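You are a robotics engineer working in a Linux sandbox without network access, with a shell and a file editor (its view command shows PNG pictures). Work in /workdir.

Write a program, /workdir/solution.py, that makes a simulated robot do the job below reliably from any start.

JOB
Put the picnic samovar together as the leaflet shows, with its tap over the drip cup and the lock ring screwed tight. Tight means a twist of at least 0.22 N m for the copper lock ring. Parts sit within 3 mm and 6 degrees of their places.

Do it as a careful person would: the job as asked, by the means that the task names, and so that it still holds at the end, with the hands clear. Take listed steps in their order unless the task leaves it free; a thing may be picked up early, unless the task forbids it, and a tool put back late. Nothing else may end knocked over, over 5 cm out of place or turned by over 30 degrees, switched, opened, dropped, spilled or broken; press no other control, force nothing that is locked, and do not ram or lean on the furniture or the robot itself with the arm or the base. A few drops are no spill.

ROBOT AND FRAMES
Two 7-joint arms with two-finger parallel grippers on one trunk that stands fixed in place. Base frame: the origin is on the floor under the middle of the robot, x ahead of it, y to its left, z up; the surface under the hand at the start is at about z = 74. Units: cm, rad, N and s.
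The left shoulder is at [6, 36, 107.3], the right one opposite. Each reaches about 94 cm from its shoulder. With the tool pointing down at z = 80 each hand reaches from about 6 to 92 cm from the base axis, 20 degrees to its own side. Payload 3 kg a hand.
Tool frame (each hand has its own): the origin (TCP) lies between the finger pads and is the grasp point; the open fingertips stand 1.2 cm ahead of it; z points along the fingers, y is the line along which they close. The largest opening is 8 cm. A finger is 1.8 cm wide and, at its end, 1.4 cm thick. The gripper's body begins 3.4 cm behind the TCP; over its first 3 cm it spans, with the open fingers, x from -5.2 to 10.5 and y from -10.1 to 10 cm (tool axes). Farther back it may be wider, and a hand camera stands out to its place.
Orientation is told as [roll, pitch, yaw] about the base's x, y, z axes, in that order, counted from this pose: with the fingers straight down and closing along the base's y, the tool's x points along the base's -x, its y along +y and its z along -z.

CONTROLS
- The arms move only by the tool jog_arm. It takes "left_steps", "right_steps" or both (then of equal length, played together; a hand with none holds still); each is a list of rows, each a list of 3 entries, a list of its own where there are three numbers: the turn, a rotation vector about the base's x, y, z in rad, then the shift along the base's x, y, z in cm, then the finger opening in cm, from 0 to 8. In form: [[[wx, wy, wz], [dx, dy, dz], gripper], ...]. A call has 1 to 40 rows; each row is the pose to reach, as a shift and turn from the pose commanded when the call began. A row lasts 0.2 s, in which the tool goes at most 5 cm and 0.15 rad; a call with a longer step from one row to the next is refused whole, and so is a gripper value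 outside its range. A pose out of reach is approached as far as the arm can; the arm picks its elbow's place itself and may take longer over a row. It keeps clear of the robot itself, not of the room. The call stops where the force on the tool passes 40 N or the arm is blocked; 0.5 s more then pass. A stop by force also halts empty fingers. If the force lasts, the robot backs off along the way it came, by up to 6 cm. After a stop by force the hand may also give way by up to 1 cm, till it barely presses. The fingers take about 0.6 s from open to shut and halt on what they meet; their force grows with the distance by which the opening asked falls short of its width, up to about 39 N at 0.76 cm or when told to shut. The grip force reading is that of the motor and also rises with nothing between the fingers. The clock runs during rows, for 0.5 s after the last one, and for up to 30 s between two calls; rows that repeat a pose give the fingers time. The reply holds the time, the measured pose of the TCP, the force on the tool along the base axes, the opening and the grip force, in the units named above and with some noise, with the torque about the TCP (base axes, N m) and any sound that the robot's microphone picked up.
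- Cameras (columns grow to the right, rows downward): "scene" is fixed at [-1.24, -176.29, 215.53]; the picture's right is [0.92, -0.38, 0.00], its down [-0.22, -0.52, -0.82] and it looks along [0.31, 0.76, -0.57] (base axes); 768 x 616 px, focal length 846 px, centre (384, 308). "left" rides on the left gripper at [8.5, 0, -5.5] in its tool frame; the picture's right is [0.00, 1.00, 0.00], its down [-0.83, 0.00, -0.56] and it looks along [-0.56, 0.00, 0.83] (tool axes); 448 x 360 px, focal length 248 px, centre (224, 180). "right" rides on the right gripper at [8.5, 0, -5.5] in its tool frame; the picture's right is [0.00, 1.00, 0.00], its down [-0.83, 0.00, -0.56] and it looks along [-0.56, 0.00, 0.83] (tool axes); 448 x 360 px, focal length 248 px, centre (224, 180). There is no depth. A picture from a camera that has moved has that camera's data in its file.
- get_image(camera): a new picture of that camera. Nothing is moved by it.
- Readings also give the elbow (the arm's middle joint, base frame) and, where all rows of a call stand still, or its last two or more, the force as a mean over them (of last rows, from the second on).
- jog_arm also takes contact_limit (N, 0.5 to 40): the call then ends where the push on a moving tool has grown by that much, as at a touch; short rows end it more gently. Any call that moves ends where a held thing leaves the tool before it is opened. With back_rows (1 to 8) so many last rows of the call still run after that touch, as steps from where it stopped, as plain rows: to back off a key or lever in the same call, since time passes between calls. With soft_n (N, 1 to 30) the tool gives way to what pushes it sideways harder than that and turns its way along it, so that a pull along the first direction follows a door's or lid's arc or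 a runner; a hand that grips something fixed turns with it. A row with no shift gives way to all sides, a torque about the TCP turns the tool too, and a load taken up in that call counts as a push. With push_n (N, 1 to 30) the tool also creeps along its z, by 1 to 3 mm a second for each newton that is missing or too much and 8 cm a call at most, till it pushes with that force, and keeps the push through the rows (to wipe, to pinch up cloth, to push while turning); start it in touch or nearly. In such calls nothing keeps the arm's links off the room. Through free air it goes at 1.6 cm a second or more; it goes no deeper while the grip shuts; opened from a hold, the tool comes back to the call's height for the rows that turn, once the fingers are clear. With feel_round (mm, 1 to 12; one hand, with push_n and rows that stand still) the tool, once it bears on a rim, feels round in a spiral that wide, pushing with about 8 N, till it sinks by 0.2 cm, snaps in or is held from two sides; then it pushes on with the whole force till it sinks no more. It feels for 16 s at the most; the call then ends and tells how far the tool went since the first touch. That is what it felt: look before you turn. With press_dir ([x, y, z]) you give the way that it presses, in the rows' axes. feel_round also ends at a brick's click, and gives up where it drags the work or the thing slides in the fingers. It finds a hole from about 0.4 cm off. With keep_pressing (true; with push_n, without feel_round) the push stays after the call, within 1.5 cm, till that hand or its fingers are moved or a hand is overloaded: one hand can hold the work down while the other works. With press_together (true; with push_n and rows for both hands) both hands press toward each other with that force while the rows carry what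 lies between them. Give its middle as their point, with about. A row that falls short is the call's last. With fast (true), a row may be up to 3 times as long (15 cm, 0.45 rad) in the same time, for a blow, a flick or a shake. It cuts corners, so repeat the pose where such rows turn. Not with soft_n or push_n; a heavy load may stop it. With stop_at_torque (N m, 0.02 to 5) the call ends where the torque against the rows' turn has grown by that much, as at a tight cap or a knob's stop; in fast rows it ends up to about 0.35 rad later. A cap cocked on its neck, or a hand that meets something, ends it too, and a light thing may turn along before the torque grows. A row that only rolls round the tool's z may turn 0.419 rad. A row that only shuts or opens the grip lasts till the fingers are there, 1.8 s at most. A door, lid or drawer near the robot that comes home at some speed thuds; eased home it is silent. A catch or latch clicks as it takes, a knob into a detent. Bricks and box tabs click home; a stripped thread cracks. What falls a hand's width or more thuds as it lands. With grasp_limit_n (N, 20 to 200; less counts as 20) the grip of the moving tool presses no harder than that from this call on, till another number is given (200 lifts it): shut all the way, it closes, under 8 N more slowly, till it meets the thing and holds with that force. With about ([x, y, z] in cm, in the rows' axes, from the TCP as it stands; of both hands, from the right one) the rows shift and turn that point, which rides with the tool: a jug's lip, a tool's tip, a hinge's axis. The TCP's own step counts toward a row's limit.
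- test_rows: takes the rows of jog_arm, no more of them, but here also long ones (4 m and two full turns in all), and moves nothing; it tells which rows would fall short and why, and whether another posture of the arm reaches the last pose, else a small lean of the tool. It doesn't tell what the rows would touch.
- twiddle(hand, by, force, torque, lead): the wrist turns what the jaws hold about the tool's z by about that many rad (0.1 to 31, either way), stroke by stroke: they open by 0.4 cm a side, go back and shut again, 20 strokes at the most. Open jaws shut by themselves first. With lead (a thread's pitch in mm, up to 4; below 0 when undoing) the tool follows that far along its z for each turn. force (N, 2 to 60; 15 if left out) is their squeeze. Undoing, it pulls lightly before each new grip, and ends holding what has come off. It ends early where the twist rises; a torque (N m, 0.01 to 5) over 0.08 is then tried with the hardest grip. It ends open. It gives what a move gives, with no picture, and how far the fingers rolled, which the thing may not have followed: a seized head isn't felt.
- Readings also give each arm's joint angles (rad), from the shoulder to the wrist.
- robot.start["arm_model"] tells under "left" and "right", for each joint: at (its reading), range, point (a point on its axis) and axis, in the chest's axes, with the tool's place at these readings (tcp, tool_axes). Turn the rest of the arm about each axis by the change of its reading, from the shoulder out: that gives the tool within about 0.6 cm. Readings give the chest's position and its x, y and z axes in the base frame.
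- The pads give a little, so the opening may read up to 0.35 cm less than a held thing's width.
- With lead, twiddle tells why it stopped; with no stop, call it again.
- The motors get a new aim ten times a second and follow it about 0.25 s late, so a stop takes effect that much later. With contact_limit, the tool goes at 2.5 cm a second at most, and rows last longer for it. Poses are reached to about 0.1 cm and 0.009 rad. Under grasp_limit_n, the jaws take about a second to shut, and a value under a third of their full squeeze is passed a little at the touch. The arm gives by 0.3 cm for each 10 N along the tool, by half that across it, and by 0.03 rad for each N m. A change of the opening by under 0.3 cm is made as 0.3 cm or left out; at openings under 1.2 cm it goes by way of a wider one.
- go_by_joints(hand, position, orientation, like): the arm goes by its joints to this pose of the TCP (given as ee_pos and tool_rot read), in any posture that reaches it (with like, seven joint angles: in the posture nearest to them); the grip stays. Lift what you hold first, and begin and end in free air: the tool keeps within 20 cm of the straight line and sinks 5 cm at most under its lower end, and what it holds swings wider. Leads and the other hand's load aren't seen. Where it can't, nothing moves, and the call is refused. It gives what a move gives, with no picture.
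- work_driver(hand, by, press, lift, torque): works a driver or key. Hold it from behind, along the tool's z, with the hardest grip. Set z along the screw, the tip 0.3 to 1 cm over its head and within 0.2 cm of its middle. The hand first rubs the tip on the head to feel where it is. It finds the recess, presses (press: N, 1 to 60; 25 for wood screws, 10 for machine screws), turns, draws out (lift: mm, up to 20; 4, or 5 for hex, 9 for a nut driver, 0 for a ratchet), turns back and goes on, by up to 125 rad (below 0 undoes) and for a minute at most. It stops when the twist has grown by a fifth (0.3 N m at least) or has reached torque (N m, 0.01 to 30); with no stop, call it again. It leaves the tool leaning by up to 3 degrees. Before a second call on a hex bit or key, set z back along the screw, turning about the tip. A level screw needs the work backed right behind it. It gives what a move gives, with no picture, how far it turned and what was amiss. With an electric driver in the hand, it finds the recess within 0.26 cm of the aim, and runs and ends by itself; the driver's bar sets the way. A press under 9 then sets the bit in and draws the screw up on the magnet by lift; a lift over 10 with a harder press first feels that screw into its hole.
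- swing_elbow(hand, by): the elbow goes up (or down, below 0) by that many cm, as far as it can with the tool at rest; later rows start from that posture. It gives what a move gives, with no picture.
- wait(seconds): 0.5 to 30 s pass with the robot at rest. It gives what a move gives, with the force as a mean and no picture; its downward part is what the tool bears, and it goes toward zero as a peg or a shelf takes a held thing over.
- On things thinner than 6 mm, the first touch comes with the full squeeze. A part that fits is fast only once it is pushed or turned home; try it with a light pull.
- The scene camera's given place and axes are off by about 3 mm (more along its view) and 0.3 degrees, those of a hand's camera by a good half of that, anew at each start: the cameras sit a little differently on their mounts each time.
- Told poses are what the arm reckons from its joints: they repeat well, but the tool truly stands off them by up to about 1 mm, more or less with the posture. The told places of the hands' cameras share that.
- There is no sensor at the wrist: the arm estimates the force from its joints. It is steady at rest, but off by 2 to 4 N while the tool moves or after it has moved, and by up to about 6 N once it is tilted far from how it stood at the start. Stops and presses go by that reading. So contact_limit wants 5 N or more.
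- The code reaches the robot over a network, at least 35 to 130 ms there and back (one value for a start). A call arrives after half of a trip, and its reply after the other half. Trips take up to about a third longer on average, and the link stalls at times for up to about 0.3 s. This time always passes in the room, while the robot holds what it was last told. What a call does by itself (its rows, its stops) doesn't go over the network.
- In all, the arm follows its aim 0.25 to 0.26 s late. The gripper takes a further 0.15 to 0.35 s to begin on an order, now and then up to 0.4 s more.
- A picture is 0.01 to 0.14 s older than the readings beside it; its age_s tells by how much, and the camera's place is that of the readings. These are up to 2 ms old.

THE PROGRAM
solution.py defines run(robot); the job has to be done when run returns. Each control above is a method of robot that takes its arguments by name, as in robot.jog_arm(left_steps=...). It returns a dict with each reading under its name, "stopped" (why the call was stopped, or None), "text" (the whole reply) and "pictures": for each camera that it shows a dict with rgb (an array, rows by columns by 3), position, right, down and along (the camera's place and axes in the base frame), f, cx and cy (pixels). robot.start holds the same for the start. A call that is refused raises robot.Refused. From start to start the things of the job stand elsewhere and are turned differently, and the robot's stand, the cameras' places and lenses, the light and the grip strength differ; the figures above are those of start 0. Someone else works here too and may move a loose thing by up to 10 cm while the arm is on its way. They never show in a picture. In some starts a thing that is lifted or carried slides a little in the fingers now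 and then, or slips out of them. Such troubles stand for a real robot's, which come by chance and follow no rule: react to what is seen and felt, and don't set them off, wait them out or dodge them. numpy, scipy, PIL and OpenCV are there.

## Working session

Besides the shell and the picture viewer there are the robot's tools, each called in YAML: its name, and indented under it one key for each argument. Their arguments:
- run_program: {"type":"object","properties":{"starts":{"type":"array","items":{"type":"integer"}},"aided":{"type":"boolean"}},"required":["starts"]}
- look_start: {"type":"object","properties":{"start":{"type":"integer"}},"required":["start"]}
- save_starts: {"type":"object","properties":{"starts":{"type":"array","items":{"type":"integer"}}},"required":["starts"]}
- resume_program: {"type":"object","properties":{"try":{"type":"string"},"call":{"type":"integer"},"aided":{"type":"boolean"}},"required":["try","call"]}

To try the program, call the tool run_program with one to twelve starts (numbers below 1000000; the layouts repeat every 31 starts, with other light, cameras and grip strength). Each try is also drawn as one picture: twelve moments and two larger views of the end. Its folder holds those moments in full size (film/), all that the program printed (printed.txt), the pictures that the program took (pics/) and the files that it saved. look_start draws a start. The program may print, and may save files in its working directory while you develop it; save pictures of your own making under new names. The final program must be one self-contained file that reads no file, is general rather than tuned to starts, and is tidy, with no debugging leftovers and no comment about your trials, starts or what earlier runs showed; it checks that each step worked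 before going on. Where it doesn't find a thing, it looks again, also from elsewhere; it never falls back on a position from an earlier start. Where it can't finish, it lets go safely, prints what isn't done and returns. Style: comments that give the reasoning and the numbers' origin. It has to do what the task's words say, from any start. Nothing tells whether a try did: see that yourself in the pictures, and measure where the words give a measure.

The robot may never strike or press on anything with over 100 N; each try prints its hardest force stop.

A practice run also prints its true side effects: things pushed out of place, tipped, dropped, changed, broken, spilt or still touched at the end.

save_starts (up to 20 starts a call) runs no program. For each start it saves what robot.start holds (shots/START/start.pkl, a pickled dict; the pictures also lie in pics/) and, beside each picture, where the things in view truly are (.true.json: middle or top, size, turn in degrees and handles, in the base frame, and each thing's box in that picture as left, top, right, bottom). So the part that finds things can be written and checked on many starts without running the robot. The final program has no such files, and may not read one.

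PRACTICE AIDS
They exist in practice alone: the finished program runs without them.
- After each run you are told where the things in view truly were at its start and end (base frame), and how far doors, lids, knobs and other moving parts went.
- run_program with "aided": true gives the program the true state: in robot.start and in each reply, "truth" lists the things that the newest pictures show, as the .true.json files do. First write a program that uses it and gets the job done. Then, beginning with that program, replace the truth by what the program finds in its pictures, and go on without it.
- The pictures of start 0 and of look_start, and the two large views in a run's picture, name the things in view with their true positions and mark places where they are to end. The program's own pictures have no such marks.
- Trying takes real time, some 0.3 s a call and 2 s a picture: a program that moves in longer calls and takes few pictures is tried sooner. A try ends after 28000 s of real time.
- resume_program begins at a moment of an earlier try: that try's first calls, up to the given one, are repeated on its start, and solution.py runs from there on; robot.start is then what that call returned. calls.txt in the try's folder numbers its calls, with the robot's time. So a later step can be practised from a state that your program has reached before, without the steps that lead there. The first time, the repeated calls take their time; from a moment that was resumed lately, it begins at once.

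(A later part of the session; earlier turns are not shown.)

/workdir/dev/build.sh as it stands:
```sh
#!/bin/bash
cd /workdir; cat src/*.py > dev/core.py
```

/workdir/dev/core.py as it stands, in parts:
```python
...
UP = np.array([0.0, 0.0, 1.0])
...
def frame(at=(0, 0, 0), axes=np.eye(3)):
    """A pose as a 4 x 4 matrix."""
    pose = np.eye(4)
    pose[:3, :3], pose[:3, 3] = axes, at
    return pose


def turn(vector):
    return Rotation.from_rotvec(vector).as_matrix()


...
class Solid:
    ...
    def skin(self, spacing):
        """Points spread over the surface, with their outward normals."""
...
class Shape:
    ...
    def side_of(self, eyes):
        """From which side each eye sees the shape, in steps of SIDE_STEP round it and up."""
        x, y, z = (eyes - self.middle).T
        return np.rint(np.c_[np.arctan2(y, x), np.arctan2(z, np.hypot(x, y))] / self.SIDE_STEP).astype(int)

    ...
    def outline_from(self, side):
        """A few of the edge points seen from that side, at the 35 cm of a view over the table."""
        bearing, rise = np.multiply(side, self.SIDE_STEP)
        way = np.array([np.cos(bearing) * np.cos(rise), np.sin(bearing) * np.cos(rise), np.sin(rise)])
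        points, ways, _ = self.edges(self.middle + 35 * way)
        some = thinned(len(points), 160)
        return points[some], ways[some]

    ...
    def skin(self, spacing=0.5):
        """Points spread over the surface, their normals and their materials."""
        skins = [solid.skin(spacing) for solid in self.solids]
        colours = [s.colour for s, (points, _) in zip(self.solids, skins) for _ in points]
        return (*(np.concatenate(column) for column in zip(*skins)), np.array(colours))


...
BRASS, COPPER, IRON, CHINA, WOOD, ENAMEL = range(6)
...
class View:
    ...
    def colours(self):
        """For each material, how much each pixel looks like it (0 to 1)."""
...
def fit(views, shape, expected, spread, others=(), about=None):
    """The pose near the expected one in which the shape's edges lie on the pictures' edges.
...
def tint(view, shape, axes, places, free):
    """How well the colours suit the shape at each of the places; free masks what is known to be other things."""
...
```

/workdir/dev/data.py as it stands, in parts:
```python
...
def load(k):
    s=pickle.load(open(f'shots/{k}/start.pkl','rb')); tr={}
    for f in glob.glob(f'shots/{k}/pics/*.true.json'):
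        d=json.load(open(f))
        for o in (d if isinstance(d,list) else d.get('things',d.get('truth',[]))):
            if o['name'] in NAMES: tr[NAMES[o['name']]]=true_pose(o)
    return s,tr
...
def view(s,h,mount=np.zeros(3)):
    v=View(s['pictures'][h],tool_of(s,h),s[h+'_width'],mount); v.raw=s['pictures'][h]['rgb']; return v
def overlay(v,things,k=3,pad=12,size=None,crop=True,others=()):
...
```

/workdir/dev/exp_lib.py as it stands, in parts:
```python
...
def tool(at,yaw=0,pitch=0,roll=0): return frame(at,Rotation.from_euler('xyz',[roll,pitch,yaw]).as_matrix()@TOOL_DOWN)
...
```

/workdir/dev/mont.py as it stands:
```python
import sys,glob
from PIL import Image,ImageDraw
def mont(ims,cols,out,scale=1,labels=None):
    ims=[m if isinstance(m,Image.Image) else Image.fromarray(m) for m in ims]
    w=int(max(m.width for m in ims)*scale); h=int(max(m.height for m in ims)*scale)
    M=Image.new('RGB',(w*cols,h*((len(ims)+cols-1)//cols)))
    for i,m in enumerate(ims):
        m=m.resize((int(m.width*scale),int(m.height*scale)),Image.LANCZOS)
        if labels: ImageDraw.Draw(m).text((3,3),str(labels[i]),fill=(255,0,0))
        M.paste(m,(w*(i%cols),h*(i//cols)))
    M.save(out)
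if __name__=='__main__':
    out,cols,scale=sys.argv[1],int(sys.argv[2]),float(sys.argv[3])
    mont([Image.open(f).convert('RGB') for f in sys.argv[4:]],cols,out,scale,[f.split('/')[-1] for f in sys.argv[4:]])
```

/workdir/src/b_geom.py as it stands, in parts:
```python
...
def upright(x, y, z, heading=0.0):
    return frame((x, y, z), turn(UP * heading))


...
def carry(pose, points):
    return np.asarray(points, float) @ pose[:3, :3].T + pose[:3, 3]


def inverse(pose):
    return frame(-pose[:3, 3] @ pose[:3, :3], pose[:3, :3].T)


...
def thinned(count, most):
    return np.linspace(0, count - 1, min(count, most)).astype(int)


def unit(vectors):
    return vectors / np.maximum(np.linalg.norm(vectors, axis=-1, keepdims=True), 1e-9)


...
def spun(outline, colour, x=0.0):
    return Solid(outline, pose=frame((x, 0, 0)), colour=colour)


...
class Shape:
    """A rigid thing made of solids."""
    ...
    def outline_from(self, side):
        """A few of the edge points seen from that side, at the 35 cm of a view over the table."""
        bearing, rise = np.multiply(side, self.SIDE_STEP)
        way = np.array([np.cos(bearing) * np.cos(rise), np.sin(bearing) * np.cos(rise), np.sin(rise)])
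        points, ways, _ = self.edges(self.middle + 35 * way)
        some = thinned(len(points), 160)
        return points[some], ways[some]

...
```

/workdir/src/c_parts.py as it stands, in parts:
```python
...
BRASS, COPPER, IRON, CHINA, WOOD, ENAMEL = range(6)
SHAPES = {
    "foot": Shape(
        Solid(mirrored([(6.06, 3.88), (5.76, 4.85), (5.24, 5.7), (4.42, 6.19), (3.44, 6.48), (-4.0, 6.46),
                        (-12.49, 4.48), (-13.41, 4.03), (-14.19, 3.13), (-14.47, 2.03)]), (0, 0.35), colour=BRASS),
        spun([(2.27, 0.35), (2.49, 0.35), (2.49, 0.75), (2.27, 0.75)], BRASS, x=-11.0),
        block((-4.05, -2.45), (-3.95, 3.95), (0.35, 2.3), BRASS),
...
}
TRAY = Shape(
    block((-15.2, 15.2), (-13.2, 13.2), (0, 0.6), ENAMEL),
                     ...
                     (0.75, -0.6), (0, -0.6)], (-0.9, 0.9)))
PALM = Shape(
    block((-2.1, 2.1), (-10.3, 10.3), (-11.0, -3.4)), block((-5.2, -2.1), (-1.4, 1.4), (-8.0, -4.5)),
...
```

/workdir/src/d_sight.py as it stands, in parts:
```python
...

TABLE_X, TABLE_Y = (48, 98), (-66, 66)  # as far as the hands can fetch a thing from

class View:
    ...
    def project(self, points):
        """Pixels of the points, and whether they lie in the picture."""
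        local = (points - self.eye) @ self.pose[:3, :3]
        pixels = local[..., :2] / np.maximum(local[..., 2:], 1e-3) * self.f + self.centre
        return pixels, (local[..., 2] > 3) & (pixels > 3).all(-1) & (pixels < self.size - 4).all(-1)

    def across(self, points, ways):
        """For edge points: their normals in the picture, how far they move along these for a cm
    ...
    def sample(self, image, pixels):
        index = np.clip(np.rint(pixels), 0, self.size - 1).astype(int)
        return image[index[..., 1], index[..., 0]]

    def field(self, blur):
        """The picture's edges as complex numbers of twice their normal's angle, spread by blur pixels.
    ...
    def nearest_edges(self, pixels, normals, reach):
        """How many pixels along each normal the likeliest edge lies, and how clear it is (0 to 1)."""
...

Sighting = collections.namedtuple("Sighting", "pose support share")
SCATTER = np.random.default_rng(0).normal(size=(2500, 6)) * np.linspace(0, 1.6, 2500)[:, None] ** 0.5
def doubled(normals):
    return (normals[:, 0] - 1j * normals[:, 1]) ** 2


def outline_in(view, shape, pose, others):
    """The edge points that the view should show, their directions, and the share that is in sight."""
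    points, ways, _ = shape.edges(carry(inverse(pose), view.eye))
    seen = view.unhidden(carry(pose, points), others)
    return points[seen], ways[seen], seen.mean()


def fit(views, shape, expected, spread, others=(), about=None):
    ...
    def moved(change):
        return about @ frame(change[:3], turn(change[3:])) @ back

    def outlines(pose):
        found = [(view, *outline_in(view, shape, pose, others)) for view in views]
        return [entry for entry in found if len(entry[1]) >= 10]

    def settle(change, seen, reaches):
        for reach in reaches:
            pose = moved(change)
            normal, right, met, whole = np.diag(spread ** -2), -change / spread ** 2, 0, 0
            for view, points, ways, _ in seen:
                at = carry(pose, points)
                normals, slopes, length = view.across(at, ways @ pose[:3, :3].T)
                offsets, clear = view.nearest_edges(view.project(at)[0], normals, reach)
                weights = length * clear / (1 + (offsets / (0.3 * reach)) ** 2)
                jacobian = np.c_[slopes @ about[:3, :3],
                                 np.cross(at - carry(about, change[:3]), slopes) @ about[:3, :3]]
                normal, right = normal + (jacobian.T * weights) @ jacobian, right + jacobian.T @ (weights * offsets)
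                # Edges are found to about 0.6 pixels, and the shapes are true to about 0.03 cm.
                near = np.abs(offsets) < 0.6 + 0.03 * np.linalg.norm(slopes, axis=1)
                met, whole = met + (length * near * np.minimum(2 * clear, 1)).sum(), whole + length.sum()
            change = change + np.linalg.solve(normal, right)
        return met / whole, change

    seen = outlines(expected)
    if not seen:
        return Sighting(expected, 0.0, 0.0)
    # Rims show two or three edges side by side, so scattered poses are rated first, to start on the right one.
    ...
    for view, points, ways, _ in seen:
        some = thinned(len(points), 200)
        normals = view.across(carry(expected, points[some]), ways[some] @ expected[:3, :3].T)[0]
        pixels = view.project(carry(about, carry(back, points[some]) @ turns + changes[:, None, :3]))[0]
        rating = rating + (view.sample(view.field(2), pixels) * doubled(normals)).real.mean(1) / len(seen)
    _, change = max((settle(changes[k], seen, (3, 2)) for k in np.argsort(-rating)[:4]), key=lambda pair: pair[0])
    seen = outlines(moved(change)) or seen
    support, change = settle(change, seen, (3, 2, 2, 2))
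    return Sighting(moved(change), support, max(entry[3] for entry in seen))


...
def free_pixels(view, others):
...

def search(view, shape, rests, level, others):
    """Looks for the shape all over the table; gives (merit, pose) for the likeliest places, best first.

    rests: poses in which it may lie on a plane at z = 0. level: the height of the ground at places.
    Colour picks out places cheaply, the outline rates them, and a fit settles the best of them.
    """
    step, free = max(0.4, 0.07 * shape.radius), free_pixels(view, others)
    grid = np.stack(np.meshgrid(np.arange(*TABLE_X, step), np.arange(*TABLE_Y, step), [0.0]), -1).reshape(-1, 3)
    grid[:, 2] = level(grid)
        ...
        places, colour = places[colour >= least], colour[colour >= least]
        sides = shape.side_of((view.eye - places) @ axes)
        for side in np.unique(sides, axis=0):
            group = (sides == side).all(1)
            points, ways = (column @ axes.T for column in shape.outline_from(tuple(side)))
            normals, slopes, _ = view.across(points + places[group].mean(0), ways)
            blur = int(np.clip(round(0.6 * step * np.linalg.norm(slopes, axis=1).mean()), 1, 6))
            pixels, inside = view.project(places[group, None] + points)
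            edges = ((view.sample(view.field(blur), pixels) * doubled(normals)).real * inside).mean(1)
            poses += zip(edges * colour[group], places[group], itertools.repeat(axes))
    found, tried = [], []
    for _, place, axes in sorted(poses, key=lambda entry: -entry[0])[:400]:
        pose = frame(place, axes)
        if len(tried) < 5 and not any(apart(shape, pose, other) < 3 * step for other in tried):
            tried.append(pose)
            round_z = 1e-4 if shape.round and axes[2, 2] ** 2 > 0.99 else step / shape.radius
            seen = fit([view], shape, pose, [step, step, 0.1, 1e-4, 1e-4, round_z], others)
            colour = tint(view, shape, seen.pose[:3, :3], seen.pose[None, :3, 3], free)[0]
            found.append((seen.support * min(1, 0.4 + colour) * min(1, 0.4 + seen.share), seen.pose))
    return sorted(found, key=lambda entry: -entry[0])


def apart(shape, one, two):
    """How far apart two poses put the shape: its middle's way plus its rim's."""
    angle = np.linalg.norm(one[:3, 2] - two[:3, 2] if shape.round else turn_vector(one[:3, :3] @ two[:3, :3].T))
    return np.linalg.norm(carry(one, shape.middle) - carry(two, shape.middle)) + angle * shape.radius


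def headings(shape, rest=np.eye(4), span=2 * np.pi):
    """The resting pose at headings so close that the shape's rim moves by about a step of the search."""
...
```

```bash
cd /workdir && python3 - <<'E'
s=open('src/d_sight.py').read()
s=s.replace('''Sighting = collections.namedtuple("Sighting", "pose support share")''','''Sighting = collections.namedtuple("Sighting", "pose support share length")''')
s=s.replace('''        return met / whole, change

    seen = outlines(expected)
    if not seen:
        return Sighting(expected, 0.0, 0.0)''','''        return met / whole, change

    seen = outlines(expected)
    if not seen:
        return Sighting(expected, 0.0, 0.0, 0)''')
s=s.replace('''    return Sighting(moved(change), support, max(entry[3] for entry in seen))
''','''    return Sighting(moved(change), support, max(entry[3] for entry in seen), sum(len(entry[1]) for entry in seen))


def mount_error(view):
    """How far the camera truly sits from its told place (tool axes), by where it shows the dark pads."""
    ends = np.array([(PAD_EDGES + [0, view.opening / 2, 0]) * [1, side, 1] for side in (-1, 1)]).reshape(-1, 2, 3)
    points = carry(view.tool, np.linspace(ends[:, 0], ends[:, 1], 10).reshape(-1, 3))
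    ways = np.tile(unit(ends[:, 1] - ends[:, 0]), (10, 1)) @ view.tool[:3, :3].T
    normals, slopes, _ = view.across(points, ways)
    shifts = 0.2 * SCATTER[:, :3]  # the task gives a good half of 3 mm
    pixels = view.project(points + shifts[:, None])[0]
    shift = shifts[(view.sample(view.field(1), pixels) * doubled(normals)).real.mean(1).argmax()]
    for reach in (3, 2, 2):
        offsets, clear = view.nearest_edges(view.project(points + shift)[0], normals, reach)
        weights = clear / (1 + (offsets / 0.8) ** 2)
        shift = shift + np.linalg.solve((slopes.T * weights) @ slopes + np.eye(3), slopes.T @ (weights * offsets))
    return -shift @ view.tool[:3, :3]
''')
s=s.replace('''            edges = ((view.sample(view.field(blur), pixels) * doubled(normals)).real * inside).mean(1)
''','''            edges = (((view.sample(view.field(blur), pixels) * doubled(normals)).real - 0.1) * inside).sum(1)
''')
s=s.replace('''            found.append((seen.support * min(1, 0.4 + colour) * min(1, 0.4 + seen.share), seen.pose))
    return sorted(found, key=lambda entry: -entry[0])
''','''            merit = seen.support * min(1, 0.4 + colour) * min(1, 0.4 + seen.share)
            found.append(((merit - CHANCE) * seen.length, merit, seen.pose))
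    return [entry[1:] for entry in sorted(found, key=lambda entry: -entry[0])]
''')
s=s.replace("TABLE_X, TABLE_Y =","CHANCE = 0.25  # the support that a wrong outline finds in clutter\nTABLE_X, TABLE_Y =")
open('src/d_sight.py','w').write(s)
s=open('src/b_geom.py').read()
s=s.replace('''        some = thinned(len(points), 160)
        return points[some], ways[some]''','''        every = int(self.radius / 2.5) + 1
        return points[::every], ways[::every]''')
open('src/b_geom.py','w').write(s)
s=open('src/c_parts.py').read()
s=s.replace('''TRAY = Shape(''','''STAND = Shape(spun([(0.6, 0), (1.2, 0), (1.2, 1.2), (0.6, 1.2)], WOOD))  # holds the key upright on its tray
KEY_IN_STAND = Shape(*SHAPES["key"].solids, *STAND.solids)
TRAY = Shape(''')
s=s.replace('''PALM = Shape(''','''PAD_EDGES = np.array([[(0.75, 0.3, 1.04), (0.75, 0.78, 1.04)], [(0.75, 1.025, 0.94), (0.75, 1.025, -0.52)],
                      [(0.65, 0.775, -0.62), (-0.65, 0.775, -0.62)], [(-0.75, 0.25, -0.62), (-0.75, 0.68, -0.62)]])
PALM = Shape(''')
open('src/c_parts.py','w').write(s)
E
sh dev/build.sh
cat > dev/tsearch.py <<'E'
from data import *
import sys
ks=eval(sys.argv[1])
for k in ks:
    s,tr=load(k); V=[view(s,h) for h in('left','right')]; V=[view(s,h,mount_error(v)) for h,v in zip(('left','right'),V)]
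    known=[]; out=[]; t0=time.time()
    for v,n in zip(V,('trayL','trayR')):
        r=search(v,TRAY,headings(TRAY,span=np.pi),lambda g:74+0*g[:,0],[])
        if r and n in tr:
            out.append(f"{n} {r[0][0]:.2f}/{np.linalg.norm(r[0][1][:2,3]-tr[n][:2,3]):.2f}")
    known=[(TRAY,tr[n]) for n in('trayL','trayR') if n in tr]
    def level(g):
        z=np.full(len(g),74.0)
        for sh,p in known[:2]:
            if sh is TRAY: z[(np.abs(carry(inverse(p),g)[:,:2])<[15.5,13.5]).all(1)]=74.6
        return z
    for n in 'foot tank lid pot drawer crown cup ring cover grate key'.split():
        sh=KEY_IN_STAND if n=='key' else SHAPES[n]
        r=sorted([x for v in V for x in search(v,sh,headings(sh,span=np.pi if n=='key' else 2*np.pi),level,known)[:1]],key=lambda x:-x[0])
        share=max(outline_in(v,sh,tr[n],known)[3-1] for v in V) if n in tr else 0
        if not r: out.append(f"{n} none s{share:.1f}"); continue
        m,p=r[0]
        e=min(apart(sh,p,tr[n]),apart(sh,p,tr[n]@upright(0,0,0,np.pi)) if n=='key' else 99) if n in tr else 99
        out.append(f"{n} {m:.2f}/{e:.2f}"+(f"(s{share:.1f})" if share<0.8 else '')+('!!' if e>0.8 and (m>0.4 or share>0.6) else '?' if m<0.42 and share>0.6 else ''))
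        if m>0.4: known.append((sh,p))
    print(k,round(time.time()-t0),' '.join(out),flush=True)
E
(OMP_NUM_THREADS=1 python3 dev/tsearch.py "range(20)" > /tmp/s1 2>&1 & OMP_NUM_THREADS=1 python3 dev/tsearch.py "range(31,51)" > /tmp/s2 2>&1; wait); cat /tmp/s1 /tmp/s2
```

```text
0 15 trayL 0.51/0.72 trayR 0.60/0.06 foot 0.66/0.42 tank 0.64/46.09!! lid 0.83/0.33 pot 0.58/0.23 drawer 0.67/0.29 crown 0.59/0.35 cup 0.65/0.01 ring 0.13/34.35!! cover 0.77/0.27 grate 0.70/0.03 key 0.57/0.17
1 14 trayL 0.55/0.63 trayR 0.54/0.14 foot 0.67/0.57 tank 0.60/0.23 lid 0.71/0.53 pot 0.53/0.35 drawer 0.58/0.20 crown 0.63/0.47 cup 0.65/0.14 ring 0.87/0.13 cover 0.68/0.23 grate 0.72/0.13 key 0.57/0.18
2 12 trayL 0.53/0.65 trayR 0.69/0.11 foot 0.65/0.44 tank 0.56/0.22 lid 0.64/0.14(s0.7) pot 0.55/0.28 drawer 0.55/0.21 crown 0.61/0.15 cup 0.64/0.12 ring 0.79/0.11 cover 0.57/0.39 grate 0.75/0.11 key 0.54/0.22
3 11 trayL 0.56/0.48 trayR 0.58/0.79 foot 0.65/0.31 tank 0.59/46.16(s0.8)!! lid 0.83/0.16 pot 0.52/0.14 drawer 0.65/0.30 crown 0.54/0.14 cup 0.67/0.16 ring 0.90/0.17 cover 0.80/0.26 grate 0.61/0.25 key 0.64/0.12
4 13 trayL 0.48/0.47 trayR 0.64/0.32 foot 0.64/0.45 tank 0.50/38.19!! lid 0.69/0.10 pot 0.51/0.04 drawer 0.64/0.04 crown 0.58/0.05 cup 0.65/0.05 ring 0.78/0.10 cover 0.75/0.21 grate 0.66/0.13 key 0.64/0.07
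5 11 trayL 0.45/0.52 trayR 0.61/0.44 foot 0.61/0.18 tank 0.51/0.45 lid 0.77/0.04 pot 0.57/0.16 drawer 0.61/0.15 crown 0.73/0.02 cup 0.64/0.06 ring 0.59/0.12 cover 0.84/0.11 grate 0.69/0.08 key 0.48/0.14
6 15 trayL 0.55/0.52 trayR 0.66/0.21 foot 0.60/0.26 tank 0.62/0.27 lid 0.23/71.18(s0.3) pot 0.62/0.10 drawer 0.60/0.16 crown 0.70/0.14 cup 0.71/0.06 ring 0.86/0.12 cover 0.72/0.08 grate 0.67/0.15 key 0.45/2.08!!
7 15 trayL 0.57/0.77 trayR 0.67/0.51 foot 0.62/0.22 tank 0.40/39.25!! lid 0.74/0.29 pot 0.59/0.10 drawer 0.59/0.18 crown 0.76/0.28 cup 0.59/0.33 ring 0.73/0.28 cover 0.75/0.17 grate 0.65/0.34 key 0.25/65.88!!
8 10 trayR 0.68/0.20 foot 0.56/0.30 tank 0.14/99.00(s0.4) lid 0.67/0.16(s0.7) pot 0.50/0.16 drawer 0.58/0.12 crown 0.59/0.23 cup 0.55/0.83!! ring 0.19/17.92(s0.2) cover 0.58/0.07 grate 0.16/52.46!! key 0.26/67.54!!
9 12 trayL 0.55/0.53 foot 0.71/0.27 tank 0.49/46.05!! lid 0.27/70.41!! pot 0.57/0.73 drawer 0.53/0.62 crown 0.58/0.80!! cup 0.64/0.15 ring 0.84/0.13 cover 0.72/0.60 grate 0.61/0.17 key 0.50/0.24
10 13 trayL 0.56/0.96 trayR 0.66/0.55 foot 0.66/0.38 tank 0.57/46.24!! lid 0.73/0.15 pot 0.55/0.16 drawer 0.65/0.19 crown 0.66/0.18 cup 0.71/0.07 ring 0.87/0.12 cover 0.79/0.26 grate 0.57/0.08 key 0.56/0.36
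11 15 trayL 0.60/0.52 trayR 0.65/0.27 foot 0.71/0.24 tank 0.48/45.91!! lid 0.70/0.22 pot 0.52/0.29 drawer 0.55/0.11 crown 0.69/0.20 cup 0.69/0.13 ring 0.84/0.14 cover 0.61/0.22 grate 0.66/0.34 key 0.31/31.83!!
12 13 trayL 0.49/0.55 trayR 0.53/0.29 foot 0.66/0.26 tank 0.58/0.21 lid 0.40/0.25(s0.5) pot 0.60/0.23 drawer 0.68/0.26 crown 0.71/0.28(s0.8) cup 0.69/0.18 ring 0.93/0.25 cover 0.84/0.18 grate 0.84/0.11 key 0.58/0.20
13 11 trayL 0.49/0.67 trayR 0.71/0.61 foot 0.69/0.14 tank 0.54/0.29 lid 0.77/0.19 pot 0.57/0.22 drawer 0.63/0.13 crown 0.80/0.06 cup 0.65/0.16 ring 0.72/0.24 cover 0.76/0.13 grate 0.71/0.21 key 0.30/27.72!!
14 11 trayL 0.49/0.58 foot 0.70/0.38 tank 0.58/0.40 lid 0.29/72.83!! pot 0.51/0.73 drawer 0.55/0.63 crown 0.42/71.71!! cup 0.28/11.48(s0.3) ring 0.89/0.13 cover 0.63/0.74 grate 0.76/0.13 key 0.35/3.91!!
15 13 trayL 0.50/0.53 trayR 0.60/0.55 foot 0.55/0.39 tank 0.57/0.37(s0.8) lid 0.25/10.21(s0.4) pot 0.56/0.08 drawer 0.58/0.15 crown 0.67/0.07 cup 0.67/0.06 ring 0.86/0.17 cover 0.64/0.05 grate 0.63/0.17 key 0.58/0.09
16 12 trayL 0.61/0.98 trayR 0.65/0.11 foot 0.64/0.38 tank 0.42/22.93(s0.8)!! lid 0.74/0.31 pot 0.54/0.32 drawer 0.58/0.21 crown 0.61/0.34 cup 0.62/0.22 ring 0.77/0.20 cover 0.73/0.20 grate 0.55/0.24 key 0.29/65.64!!
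17 11 trayL 0.55/0.42 trayR 0.60/0.61 foot 0.72/0.18 tank 0.58/46.09!! lid 0.80/0.13 pot 0.56/0.14 drawer 0.67/0.10 crown 0.71/0.15 cup 0.71/0.21 ring 0.82/0.21 cover 0.83/0.13 grate 0.75/0.31 key 0.55/0.41
18 11 trayL 0.62/0.40 trayR 0.59/0.64 foot 0.68/0.15 tank 0.48/28.61!! lid 0.86/0.19 pot 0.57/0.17 drawer 0.66/0.22 crown 0.64/0.17 cup 0.70/0.17 ring 0.92/0.08 cover 0.82/0.11 grate 0.56/0.23 key 0.29/28.19!!
19 10 trayL 0.55/0.64 trayR 0.60/0.56 foot 0.64/0.39 tank 0.57/0.19 lid 0.77/0.12 pot 0.53/0.19 drawer 0.65/0.07 crown 0.71/0.09 cup 0.71/0.13 ring 0.72/0.09 cover 0.82/0.04 grate 0.84/0.11 key 0.29/44.95!!
31 17 trayL 0.61/0.71 trayR 0.57/0.62 foot 0.69/0.45 tank 0.58/0.33 lid 0.75/0.16 pot 0.50/0.17 drawer 0.65/0.23 crown 0.63/0.13 cup 0.63/0.24 ring 0.84/0.19 cover 0.82/0.10 grate 0.68/0.24 key 0.24/23.64!!
32 12 trayL 0.50/0.65 foot 0.62/0.21 tank 0.61/46.27!! lid 0.23/67.30!! pot 0.12/29.95(s0.0) drawer 0.51/1.11(s0.7)!! crown 0.41/68.24!! cup 0.24/8.11(s0.3) ring 0.90/0.10 cover 0.47/0.82!! grate 0.66/0.08 key 0.56/0.23
33 12 trayL 0.62/0.42 trayR 0.62/0.62 foot 0.61/0.23 tank 0.50/0.24 lid 0.78/0.14 pot 0.56/0.08 drawer 0.70/0.17 crown 0.70/0.03 cup 0.62/0.20 ring 0.87/0.15 cover 0.87/0.15 grate 0.59/0.36 key 0.34/47.94!!
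34 11 trayL 0.51/0.53 trayR 0.68/0.61 foot 0.74/0.24 tank 0.47/45.34(s0.8)!! lid 0.85/0.16 pot 0.59/0.06 drawer 0.69/0.23 crown 0.47/0.01 cup 0.62/0.14 ring 0.85/0.14 cover 0.82/0.03 grate 0.65/0.23 key 0.55/0.18
35 13 trayL 0.46/0.75 trayR 0.62/0.85 foot 0.71/0.24 tank 0.49/45.81(s0.7)!! lid 0.65/0.40(s0.7) pot 0.56/0.37 drawer 0.54/0.25 crown 0.70/0.29 cup 0.62/0.10 ring none s1.0 cover 0.69/0.46 grate 0.61/0.19 key 0.58/0.13
36 14 trayL 0.61/0.27 trayR 0.60/0.73 foot 0.64/0.20 tank 0.57/0.29 lid 0.62/0.30(s0.6) pot 0.51/0.34 drawer 0.61/0.21 crown 0.62/0.19 cup 0.64/0.10 ring 0.88/0.06 cover 0.58/0.26 grate 0.62/0.14 key 0.28/62.85!!
37 14 trayL 0.62/0.40 foot 0.21/82.54(s0.7)!! tank 0.56/46.09!! lid 0.32/36.54!! pot none s0.4 drawer 0.33/34.74(s0.7)!! crown 0.38/70.34!! cup 0.71/0.11 ring 0.86/0.13 cover 0.28/62.79(s0.3) grate 0.60/0.09 key 0.25/75.75!!
38 14 trayL 0.60/0.76 foot 0.66/0.31 tank 0.61/0.25 lid 0.24/9.98!! pot 0.56/0.87!! drawer 0.55/0.72 crown 0.64/1.24!! cup 0.71/0.14 ring 0.90/0.13 cover 0.68/0.92!! grate 0.68/0.22 key 0.58/0.20
39 10 trayL 0.58/0.46 trayR 0.59/0.72 foot 0.54/0.26 tank 0.54/0.21 lid 0.87/0.17 pot 0.56/0.23 drawer 0.63/0.21 crown 0.69/0.11 cup 0.65/0.26 ring 0.75/0.22 cover 0.83/0.15 grate 0.75/0.25 key 0.50/0.27
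40 14 trayL 0.60/0.76 trayR 0.67/0.53 foot 0.64/0.42 tank 0.58/0.25 lid 0.77/0.26 pot 0.57/0.18 drawer 0.64/0.16 crown 0.74/0.20 cup 0.68/0.05 ring 0.88/0.03 cover 0.74/0.11 grate 0.68/0.03 key 0.33/25.97!!
41 16 trayR 0.67/0.11 foot 0.65/0.32 tank 0.51/0.98!! lid 0.71/0.17 pot 0.52/0.13 drawer 0.60/0.06 crown 0.64/0.19 cup 0.64/0.69 ring 0.74/0.85!! cover 0.72/0.16 grate 0.67/0.98!! key 0.34/3.59!!
42 11 trayL 0.50/0.61 trayR 0.62/0.82 foot 0.69/0.18 tank 0.64/0.34 lid 0.80/0.21 pot 0.57/0.11 drawer 0.65/0.09 crown 0.76/0.09 cup 0.70/0.19 ring 0.78/0.19 cover 0.85/0.08 grate 0.77/0.29 key 0.68/0.23
43 13 trayL 0.50/0.68 trayR 0.54/0.34 foot 0.62/0.26 tank 0.60/0.37 lid 0.73/0.10 pot 0.54/0.09 drawer 0.60/0.10 crown 0.70/0.03 cup 0.72/0.19 ring 0.94/0.21 cover 0.77/0.18 grate 0.64/0.17 key 0.61/0.26
44 14 trayL 0.54/0.53 foot 0.70/0.30 tank 0.47/38.23(s0.7)!! lid 0.29/9.87(s0.8)!! pot 0.58/0.80!! drawer 0.60/0.60 crown 0.70/0.94!! cup 0.69/0.09 ring 0.92/0.18 cover 0.69/0.83!! grate 0.64/0.05 key 0.61/0.24
45 13 trayL 0.55/0.63 trayR 0.68/0.55 foot 0.72/0.27 tank 0.58/0.24 lid 0.80/0.22 pot 0.55/0.05 drawer 0.60/0.17 crown 0.68/0.14 cup 0.62/0.11 ring 0.73/0.08 cover 0.76/0.15 grate 0.86/0.06 key 0.30/64.87!!
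46 11 trayL 0.59/0.48 foot 0.22/78.07(s0.7)!! tank 0.58/0.31 lid 0.34/37.26!! pot none s0.1 drawer 0.32/61.38!! crown 0.49/65.59(s0.8)!! cup 0.45/29.05(s0.3)!! ring 0.91/0.21 cover 0.24/58.70(s0.3) grate 0.57/0.18 key 0.32/28.27!!
47 10 trayL 0.51/0.25 trayR 0.69/0.64 foot 0.78/0.14 tank 0.45/37.19!! lid 0.87/0.02 pot 0.60/0.09 drawer 0.54/0.24 crown 0.52/0.09 cup 0.68/0.21 ring 0.89/0.39 cover 0.82/0.08 grate 0.63/0.34 key 0.33/28.35!!
48 10 trayL 0.51/0.48 trayR 0.58/0.68 foot 0.71/0.08 tank 0.60/0.32 lid 0.73/0.14 pot 0.50/0.26 drawer 0.63/0.20 crown 0.72/0.07 cup 0.65/0.13 ring 0.76/0.16 cover 0.86/0.24 grate 0.73/0.14 key 0.56/0.29
49 11 trayL 0.55/0.95 trayR 0.61/0.12 foot 0.67/0.21 tank 0.59/0.34 lid 0.32/9.54(s0.4) pot 0.61/0.20 drawer 0.67/0.22 crown 0.72/0.15 cup 0.69/0.21 ring 0.85/0.17 cover 0.88/0.16 grate 0.78/0.06 key 0.51/0.22
50 10 trayL 0.50/0.53 trayR 0.66/0.63 foot 0.72/0.42 tank 0.56/46.26!! lid 0.75/0.25 pot 0.57/0.39 drawer 0.54/0.25 crown 0.77/0.23 cup 0.69/0.06 ring 0.66/0.10 cover 0.75/0.18 grate 0.63/0.08 key 0.26/46.03!!
```

```bash
cd /workdir && cat > dev/t.py <<'E'
from data import *
ims=[];lab=[]
for k in [0,6,7,11,13,16,18,19,31,33,36,40,45,47,50,1]:
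    s,tr=load(k); v=view(s,'left'); v=view(s,'left',mount_error(v)); p=tr['key']
    free=np.ones(v.size[::-1],bool)
    t=tint(v,KEY_IN_STAND,p[:3,:3],p[None,:3,3],free)[0]
    f=fit([v],KEY_IN_STAND,p,[.3,.3,.1,1e-4,1e-4,.1])
    pts,_,m=KEY_IN_STAND.skin(); uv=v.project(carry(f.pose,pts))[0]
    c=[[round(float(v.sample(v.colours[q],uv[m==mm]).mean()),2) for q in (BRASS,WOOD)] for mm in (BRASS,WOOD)]
    print(k,round(t,2),round(f.support,2),c)
    ims.append(overlay(v,[(KEY_IN_STAND,f.pose)],size=(260,300),pad=6)); lab.append(k)
mont(ims,8,'dev/a.png',0.75,lab)
E
python3 dev/t.py
```

```text
0 0.49 0.65 [[0.57, 0.51], [0.32, 0.34]]
6 0.41 0.69 [[0.64, 0.54], [0.28, 0.39]]
7 0.42 0.6 [[0.51, 0.51], [0.25, 0.35]]
11 0.38 0.67 [[0.56, 0.46], [0.27, 0.32]]
13 0.36 0.53 [[0.37, 0.38], [0.16, 0.25]]
16 0.42 0.59 [[0.5, 0.49], [0.25, 0.34]]
18 0.37 0.64 [[0.48, 0.38], [0.22, 0.31]]
19 0.45 0.57 [[0.52, 0.46], [0.25, 0.33]]
31 0.43 0.57 [[0.59, 0.58], [0.34, 0.41]]
33 0.42 0.61 [[0.48, 0.43], [0.24, 0.32]]
36 0.44 0.6 [[0.53, 0.45], [0.25, 0.32]]
40 0.43 0.68 [[0.55, 0.46], [0.27, 0.33]]
45 0.46 0.64 [[0.61, 0.56], [0.27, 0.36]]
47 0.43 0.68 [[0.55, 0.5], [0.29, 0.4]]
50 0.31 0.56 [[0.45, 0.36], [0.16, 0.25]]
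1 0.42 0.67 [[0.58, 0.46], [0.25, 0.32]]
```

View /workdir/dev/a.png

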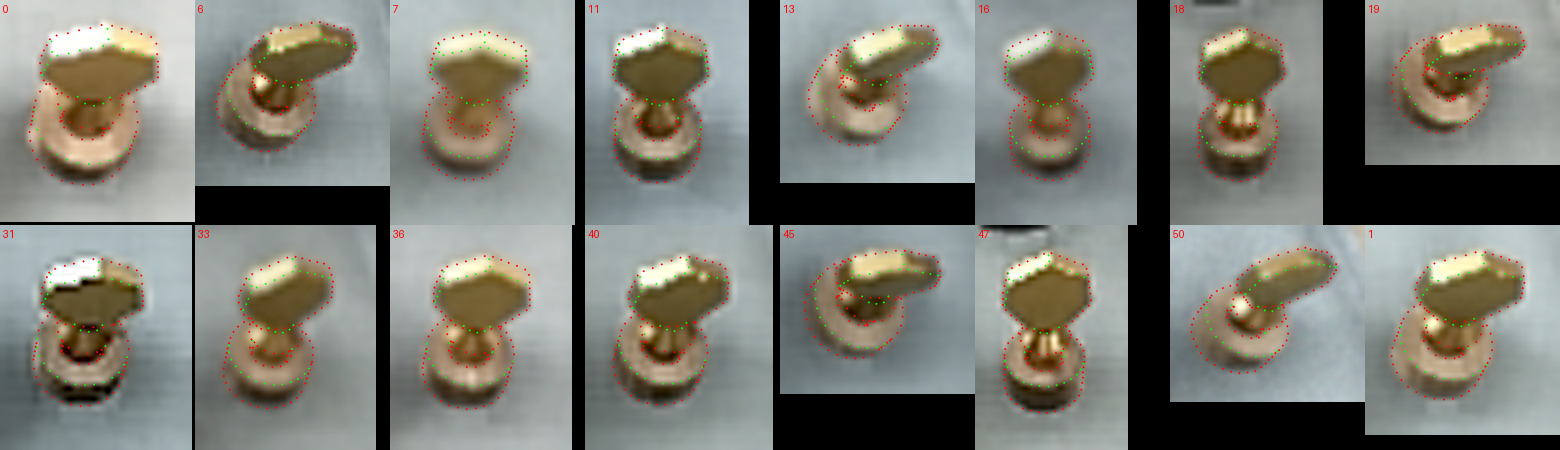

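```bash
cd /workdir && python3 - <<'E'
s=open('src/d_sight.py').read()
a=s.index('def search(view'); b=s.index('def apart(')
s=s[:a]+'''def rate(view, shape, axes, places, step):
    """How much of the shape's outline lies on edges at each of the places, give or take half a step."""
    rating, sides = np.zeros(len(places)), shape.side_of((view.eye - places) @ axes)
    for side in np.unique(sides, axis=0):
        group = (sides == side).all(1)
        points, ways = (column @ axes.T for column in shape.outline_from(tuple(side)))
        normals, slopes, _ = view.across(points + places[group].mean(0), ways)
        blur = int(np.clip(round(0.6 * step * np.linalg.norm(slopes, axis=1).mean()), 1, 6))
        pixels, inside = view.project(places[group, None] + points)
        rating[group] = (((view.sample(view.field(blur), pixels) * doubled(normals)).real - 0.1) * inside).sum(1)
    return rating


def search(view, shape, rests, level, others):
    """Looks for the shape all over the table; gives the merit (0 to 1) and pose of the likeliest place.

    rests: poses in which it may lie on a plane at z = 0. level: the height of the ground at places.
    Colour picks out places cheaply, the outline rates them, and a fit settles the best of them.
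    """
    step, free = max(0.4, 0.07 * shape.radius), free_pixels(view, others)
    grid = np.stack(np.meshgrid(np.arange(*TABLE_X, step), np.arange(*TABLE_Y, step), [0.0]), -1).reshape(-1, 3)
    grid[:, 2] = level(grid)
    grid = grid[view.project(grid)[1] & (np.linalg.norm(grid - view.eye, axis=1) < 60)]
    wanted = view.colours[np.unique(shape.skin()[2])].max(0) * free
    near = cv2.dilate(np.uint8(cv2.blur(np.float32(wanted), (3, 3)) > 0.4), np.ones((15, 15), np.uint8))
    tinted = []
    for rest in rests:
        places = grid + rest[:3, 3] - carry(rest, shape.middle) * [1, 1, 0]
        places = places[view.sample(near, view.project(places + rest[:3, :3] @ shape.middle)[0]) > 0]
        tinted.append((rest[:3, :3], places, tint(view, shape, rest[:3, :3], places, free)))
    least = max([0.25, *np.sort(np.concatenate([colour for _, _, colour in tinted]))[-30000:][:1]])
    rated = []
    for axes, places, colour in tinted:
        places, colour = places[colour >= least], colour[colour >= least]
        rated += zip(rate(view, shape, axes, places, step) * np.sqrt(colour), places, itertools.repeat(axes))

    def settled(pose):
        round_z = 1e-4 if shape.round and pose[2, 2] ** 2 > 0.99 else step / shape.radius
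        seen = fit([view], shape, pose, [step, step, 0.1, 1e-4, 1e-4, round_z], others)
        colour = tint(view, shape, seen.pose[:3, :3], seen.pose[None, :3, 3], free)[0]
        merit = seen.support * min(1, 0.55 + colour) * min(1, 0.4 + seen.share)
        return (merit - CHANCE) * seen.length, merit, seen.pose

    tried = []
    for _, place, axes in sorted(rated, key=lambda entry: -entry[0])[:400]:
        if len(tried) < 5 and not any(apart(shape, frame(place, axes), other) < 3 * step for other in tried):
            tried.append(frame(place, axes))
    if not tried:
        return 0.0, None
    best = max(map(settled, tried), key=lambda entry: entry[0])
    if not shape.round:  # a round body is found at any heading; only its tap, spout or handles tell the true one
        place = best[2][:3, 3]
        turned = [turn(UP * angle) @ best[2][:3, :3] for angle in np.arange(0.2, 2 * np.pi - 0.2, 0.05)]
        axes = max(turned, key=lambda axes: rate(view, shape, axes, place[None], 0.4)[0])
        best = max(best, settled(frame(place, axes)), key=lambda entry: entry[0])
    return best[1:]


'''+s[b:]
open('src/d_sight.py','w').write(s)
s=open('dev/tsearch.py').read()
s=s.replace("r=search(v,TRAY,headings(TRAY,span=np.pi),lambda g:74+0*g[:,0],[])","r=[search(v,TRAY,headings(TRAY,span=np.pi),lambda g:74+0*g[:,0],[])]").replace("if r and n in tr","if r[0][0] and n in tr")
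s=s.replace("for x in search(v,sh,headings(sh,span=np.pi if n=='key' else 2*np.pi),level,known)[:1]]","for x in [search(v,sh,headings(sh,span=np.pi if n=='key' else 2*np.pi),level,known)] if x[0]]")
s=s.replace("print(k,round(time.time()-t0),' '.join(out),flush=True)","print(k,round(time.time()-t0),' '.join(o for o in out if '!' in o or '?' in o or 'key' in o or 'tank' in o or 'none' in o),flush=True)")
open('dev/tsearch.py','w').write(s)
E
sh dev/build.sh
(OMP_NUM_THREADS=1 python3 dev/tsearch.py "range(20)" > /tmp/s1 2>&1 & OMP_NUM_THREADS=1 python3 dev/tsearch.py "range(31,51)" > /tmp/s2 2>&1; wait); cat /tmp/s1 /tmp/s2
```

```text
0 16 tank 0.66/0.25 key 0.70/0.10
1 15 tank 0.61/0.23 key 0.66/0.12
2 16 tank 0.56/0.24 key 0.62/0.10
3 14 tank 0.58/0.26(s0.8) key 0.72/0.13
4 15 tank 0.59/0.33 key 0.70/0.05
5 14 tank 0.53/0.45 key 0.58/0.14
6 17 tank 0.62/0.27 key 0.69/0.14
7 17 tank 0.51/46.40!! key 0.59/0.57
8 12 tank 0.17/33.03(s0.4) cup 0.65/0.93!! grate 0.19/52.46!! key 0.27/67.63!!
9 16 tank 0.47/0.47 lid 0.32/70.40!! crown 0.60/0.90!! key 0.61/0.16
10 15 tank 0.55/0.25 key 0.68/0.23
11 17 tank 0.57/0.35 key 0.65/0.27
12 13 tank 0.58/0.21 key 0.68/0.20
13 15 tank 0.56/0.29 key 0.45/0.23
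14 14 tank 0.58/0.40 lid 0.35/72.85!! crown 0.42/71.71!! key 0.59/0.18
15 15 tank 0.57/0.37(s0.8) key 0.67/0.09
16 15 tank 0.49/0.32(s0.8) key 0.57/0.24
17 13 tank 0.56/0.24 key 0.65/0.32
18 15 tank 0.57/0.27 key 0.60/0.11
19 14 tank 0.58/0.19 key 0.55/0.22
31 17 tank 0.58/0.32 key 0.60/0.36
32 14 tank 0.62/0.19 lid 0.28/67.29!! drawer 0.59/1.11(s0.7)!! crown 0.43/68.24!! cover 0.47/0.82!! key 0.66/0.23
33 15 tank 0.50/0.24 key 0.36/47.45!!
34 13 tank 0.54/0.34(s0.8) key 0.62/0.18
35 17 tank 0.48/0.36(s0.7) key 0.62/0.13
36 17 tank 0.57/0.29 key 0.60/0.14
37 15 tank 0.54/0.43 lid 0.26/71.37!! pot none s0.4 drawer 0.40/34.71(s0.7)!! crown 0.43/70.23!! key 0.59/0.28
38 18 tank 0.61/0.25 lid 0.28/9.98!! pot 0.56/0.87!! crown 0.64/1.24!! cover 0.70/0.92!! key 0.65/0.22
39 13 tank 0.55/0.21 key 0.59/0.27
40 16 tank 0.58/0.25 key 0.65/0.06
41 18 tank 0.57/46.70!! ring 0.88/0.83!! grate 0.67/0.98!! key 0.59/1.02!!
42 14 tank 0.64/0.34 key 0.70/0.23
43 14 tank 0.60/0.37 key 0.66/0.26
44 16 tank 0.58/0.34(s0.7) lid 0.35/9.85(s0.8)!! pot 0.58/0.87!! crown 0.76/0.94!! key 0.69/0.25
45 17 tank 0.58/0.24 key 0.65/0.05
46 14 tank 0.57/0.32 lid 0.28/66.18!! pot none s0.1 drawer 0.36/34.99!! crown 0.52/65.62(s0.8)!! key 0.70/0.35
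47 14 tank 0.53/0.46 key 0.67/0.45
48 13 tank 0.60/0.32 key 0.65/0.23
49 16 tank 0.59/0.34 key 0.63/0.21
50 15 tank 0.56/0.26 key 0.52/0.27
```

```bash
cd /workdir && cat > dev/t.py <<'E'
from data import *
ims=[];lab=[]
for k,h,n in [(7,'left','tank'),(41,'right','tank'),(33,'left','key')]:
    s,tr=load(k); v=view(s,h); v=view(s,h,mount_error(v)); sh=SHAPES[n] if n=='tank' else KEY_IN_STAND
    for fl in (0,np.pi):
        f=fit([v],sh,tr[n]@upright(0,0,0,fl),[.3,.3,.1,1e-4,1e-4,.05]); print(k,fl,f.support,f.length,(f.support-CHANCE)*f.length,rate(v,sh,f.pose[:3,:3],f.pose[None,:3,3],0.4))
        ims.append(overlay(v,[(sh,f.pose)],size=(520,520),pad=16)); lab.append(k)
    if n=='key':
        m,p=search(v,sh,headings(sh,span=np.pi),lambda g:74.6+0*g[:,0],[(SHAPES[q],tr[q]) for q in SHAPES if q in tr and q!='key']); print(m,p[:3,3],tr[n][:3,3]); ims[-1]=v.raw[::-1,::-1].copy()
mont(ims,3,'dev/a.png',1,lab)
E
python3 dev/t.py
```

```text
7 0 0.4660923523045837 894 193.1865629602978 [52.87]
7 3.141592653589793 0.4879814917414457 759 180.62795223175732 [48.45]
41 0 0.0 0 -0.0 [0.]
41 3.141592653589793 0.13811188817018222 23 -2.573426572085809 [-0.72]
33 0 0.6069057690823733 136 48.53918459520276 [18.12]
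33 3.141592653589793 0.6041165376276465 135 47.80573257973228 [18.68]
0.5848103769236315 [66.39 17.77 74.59] [66.6 17.8 74.6]
```

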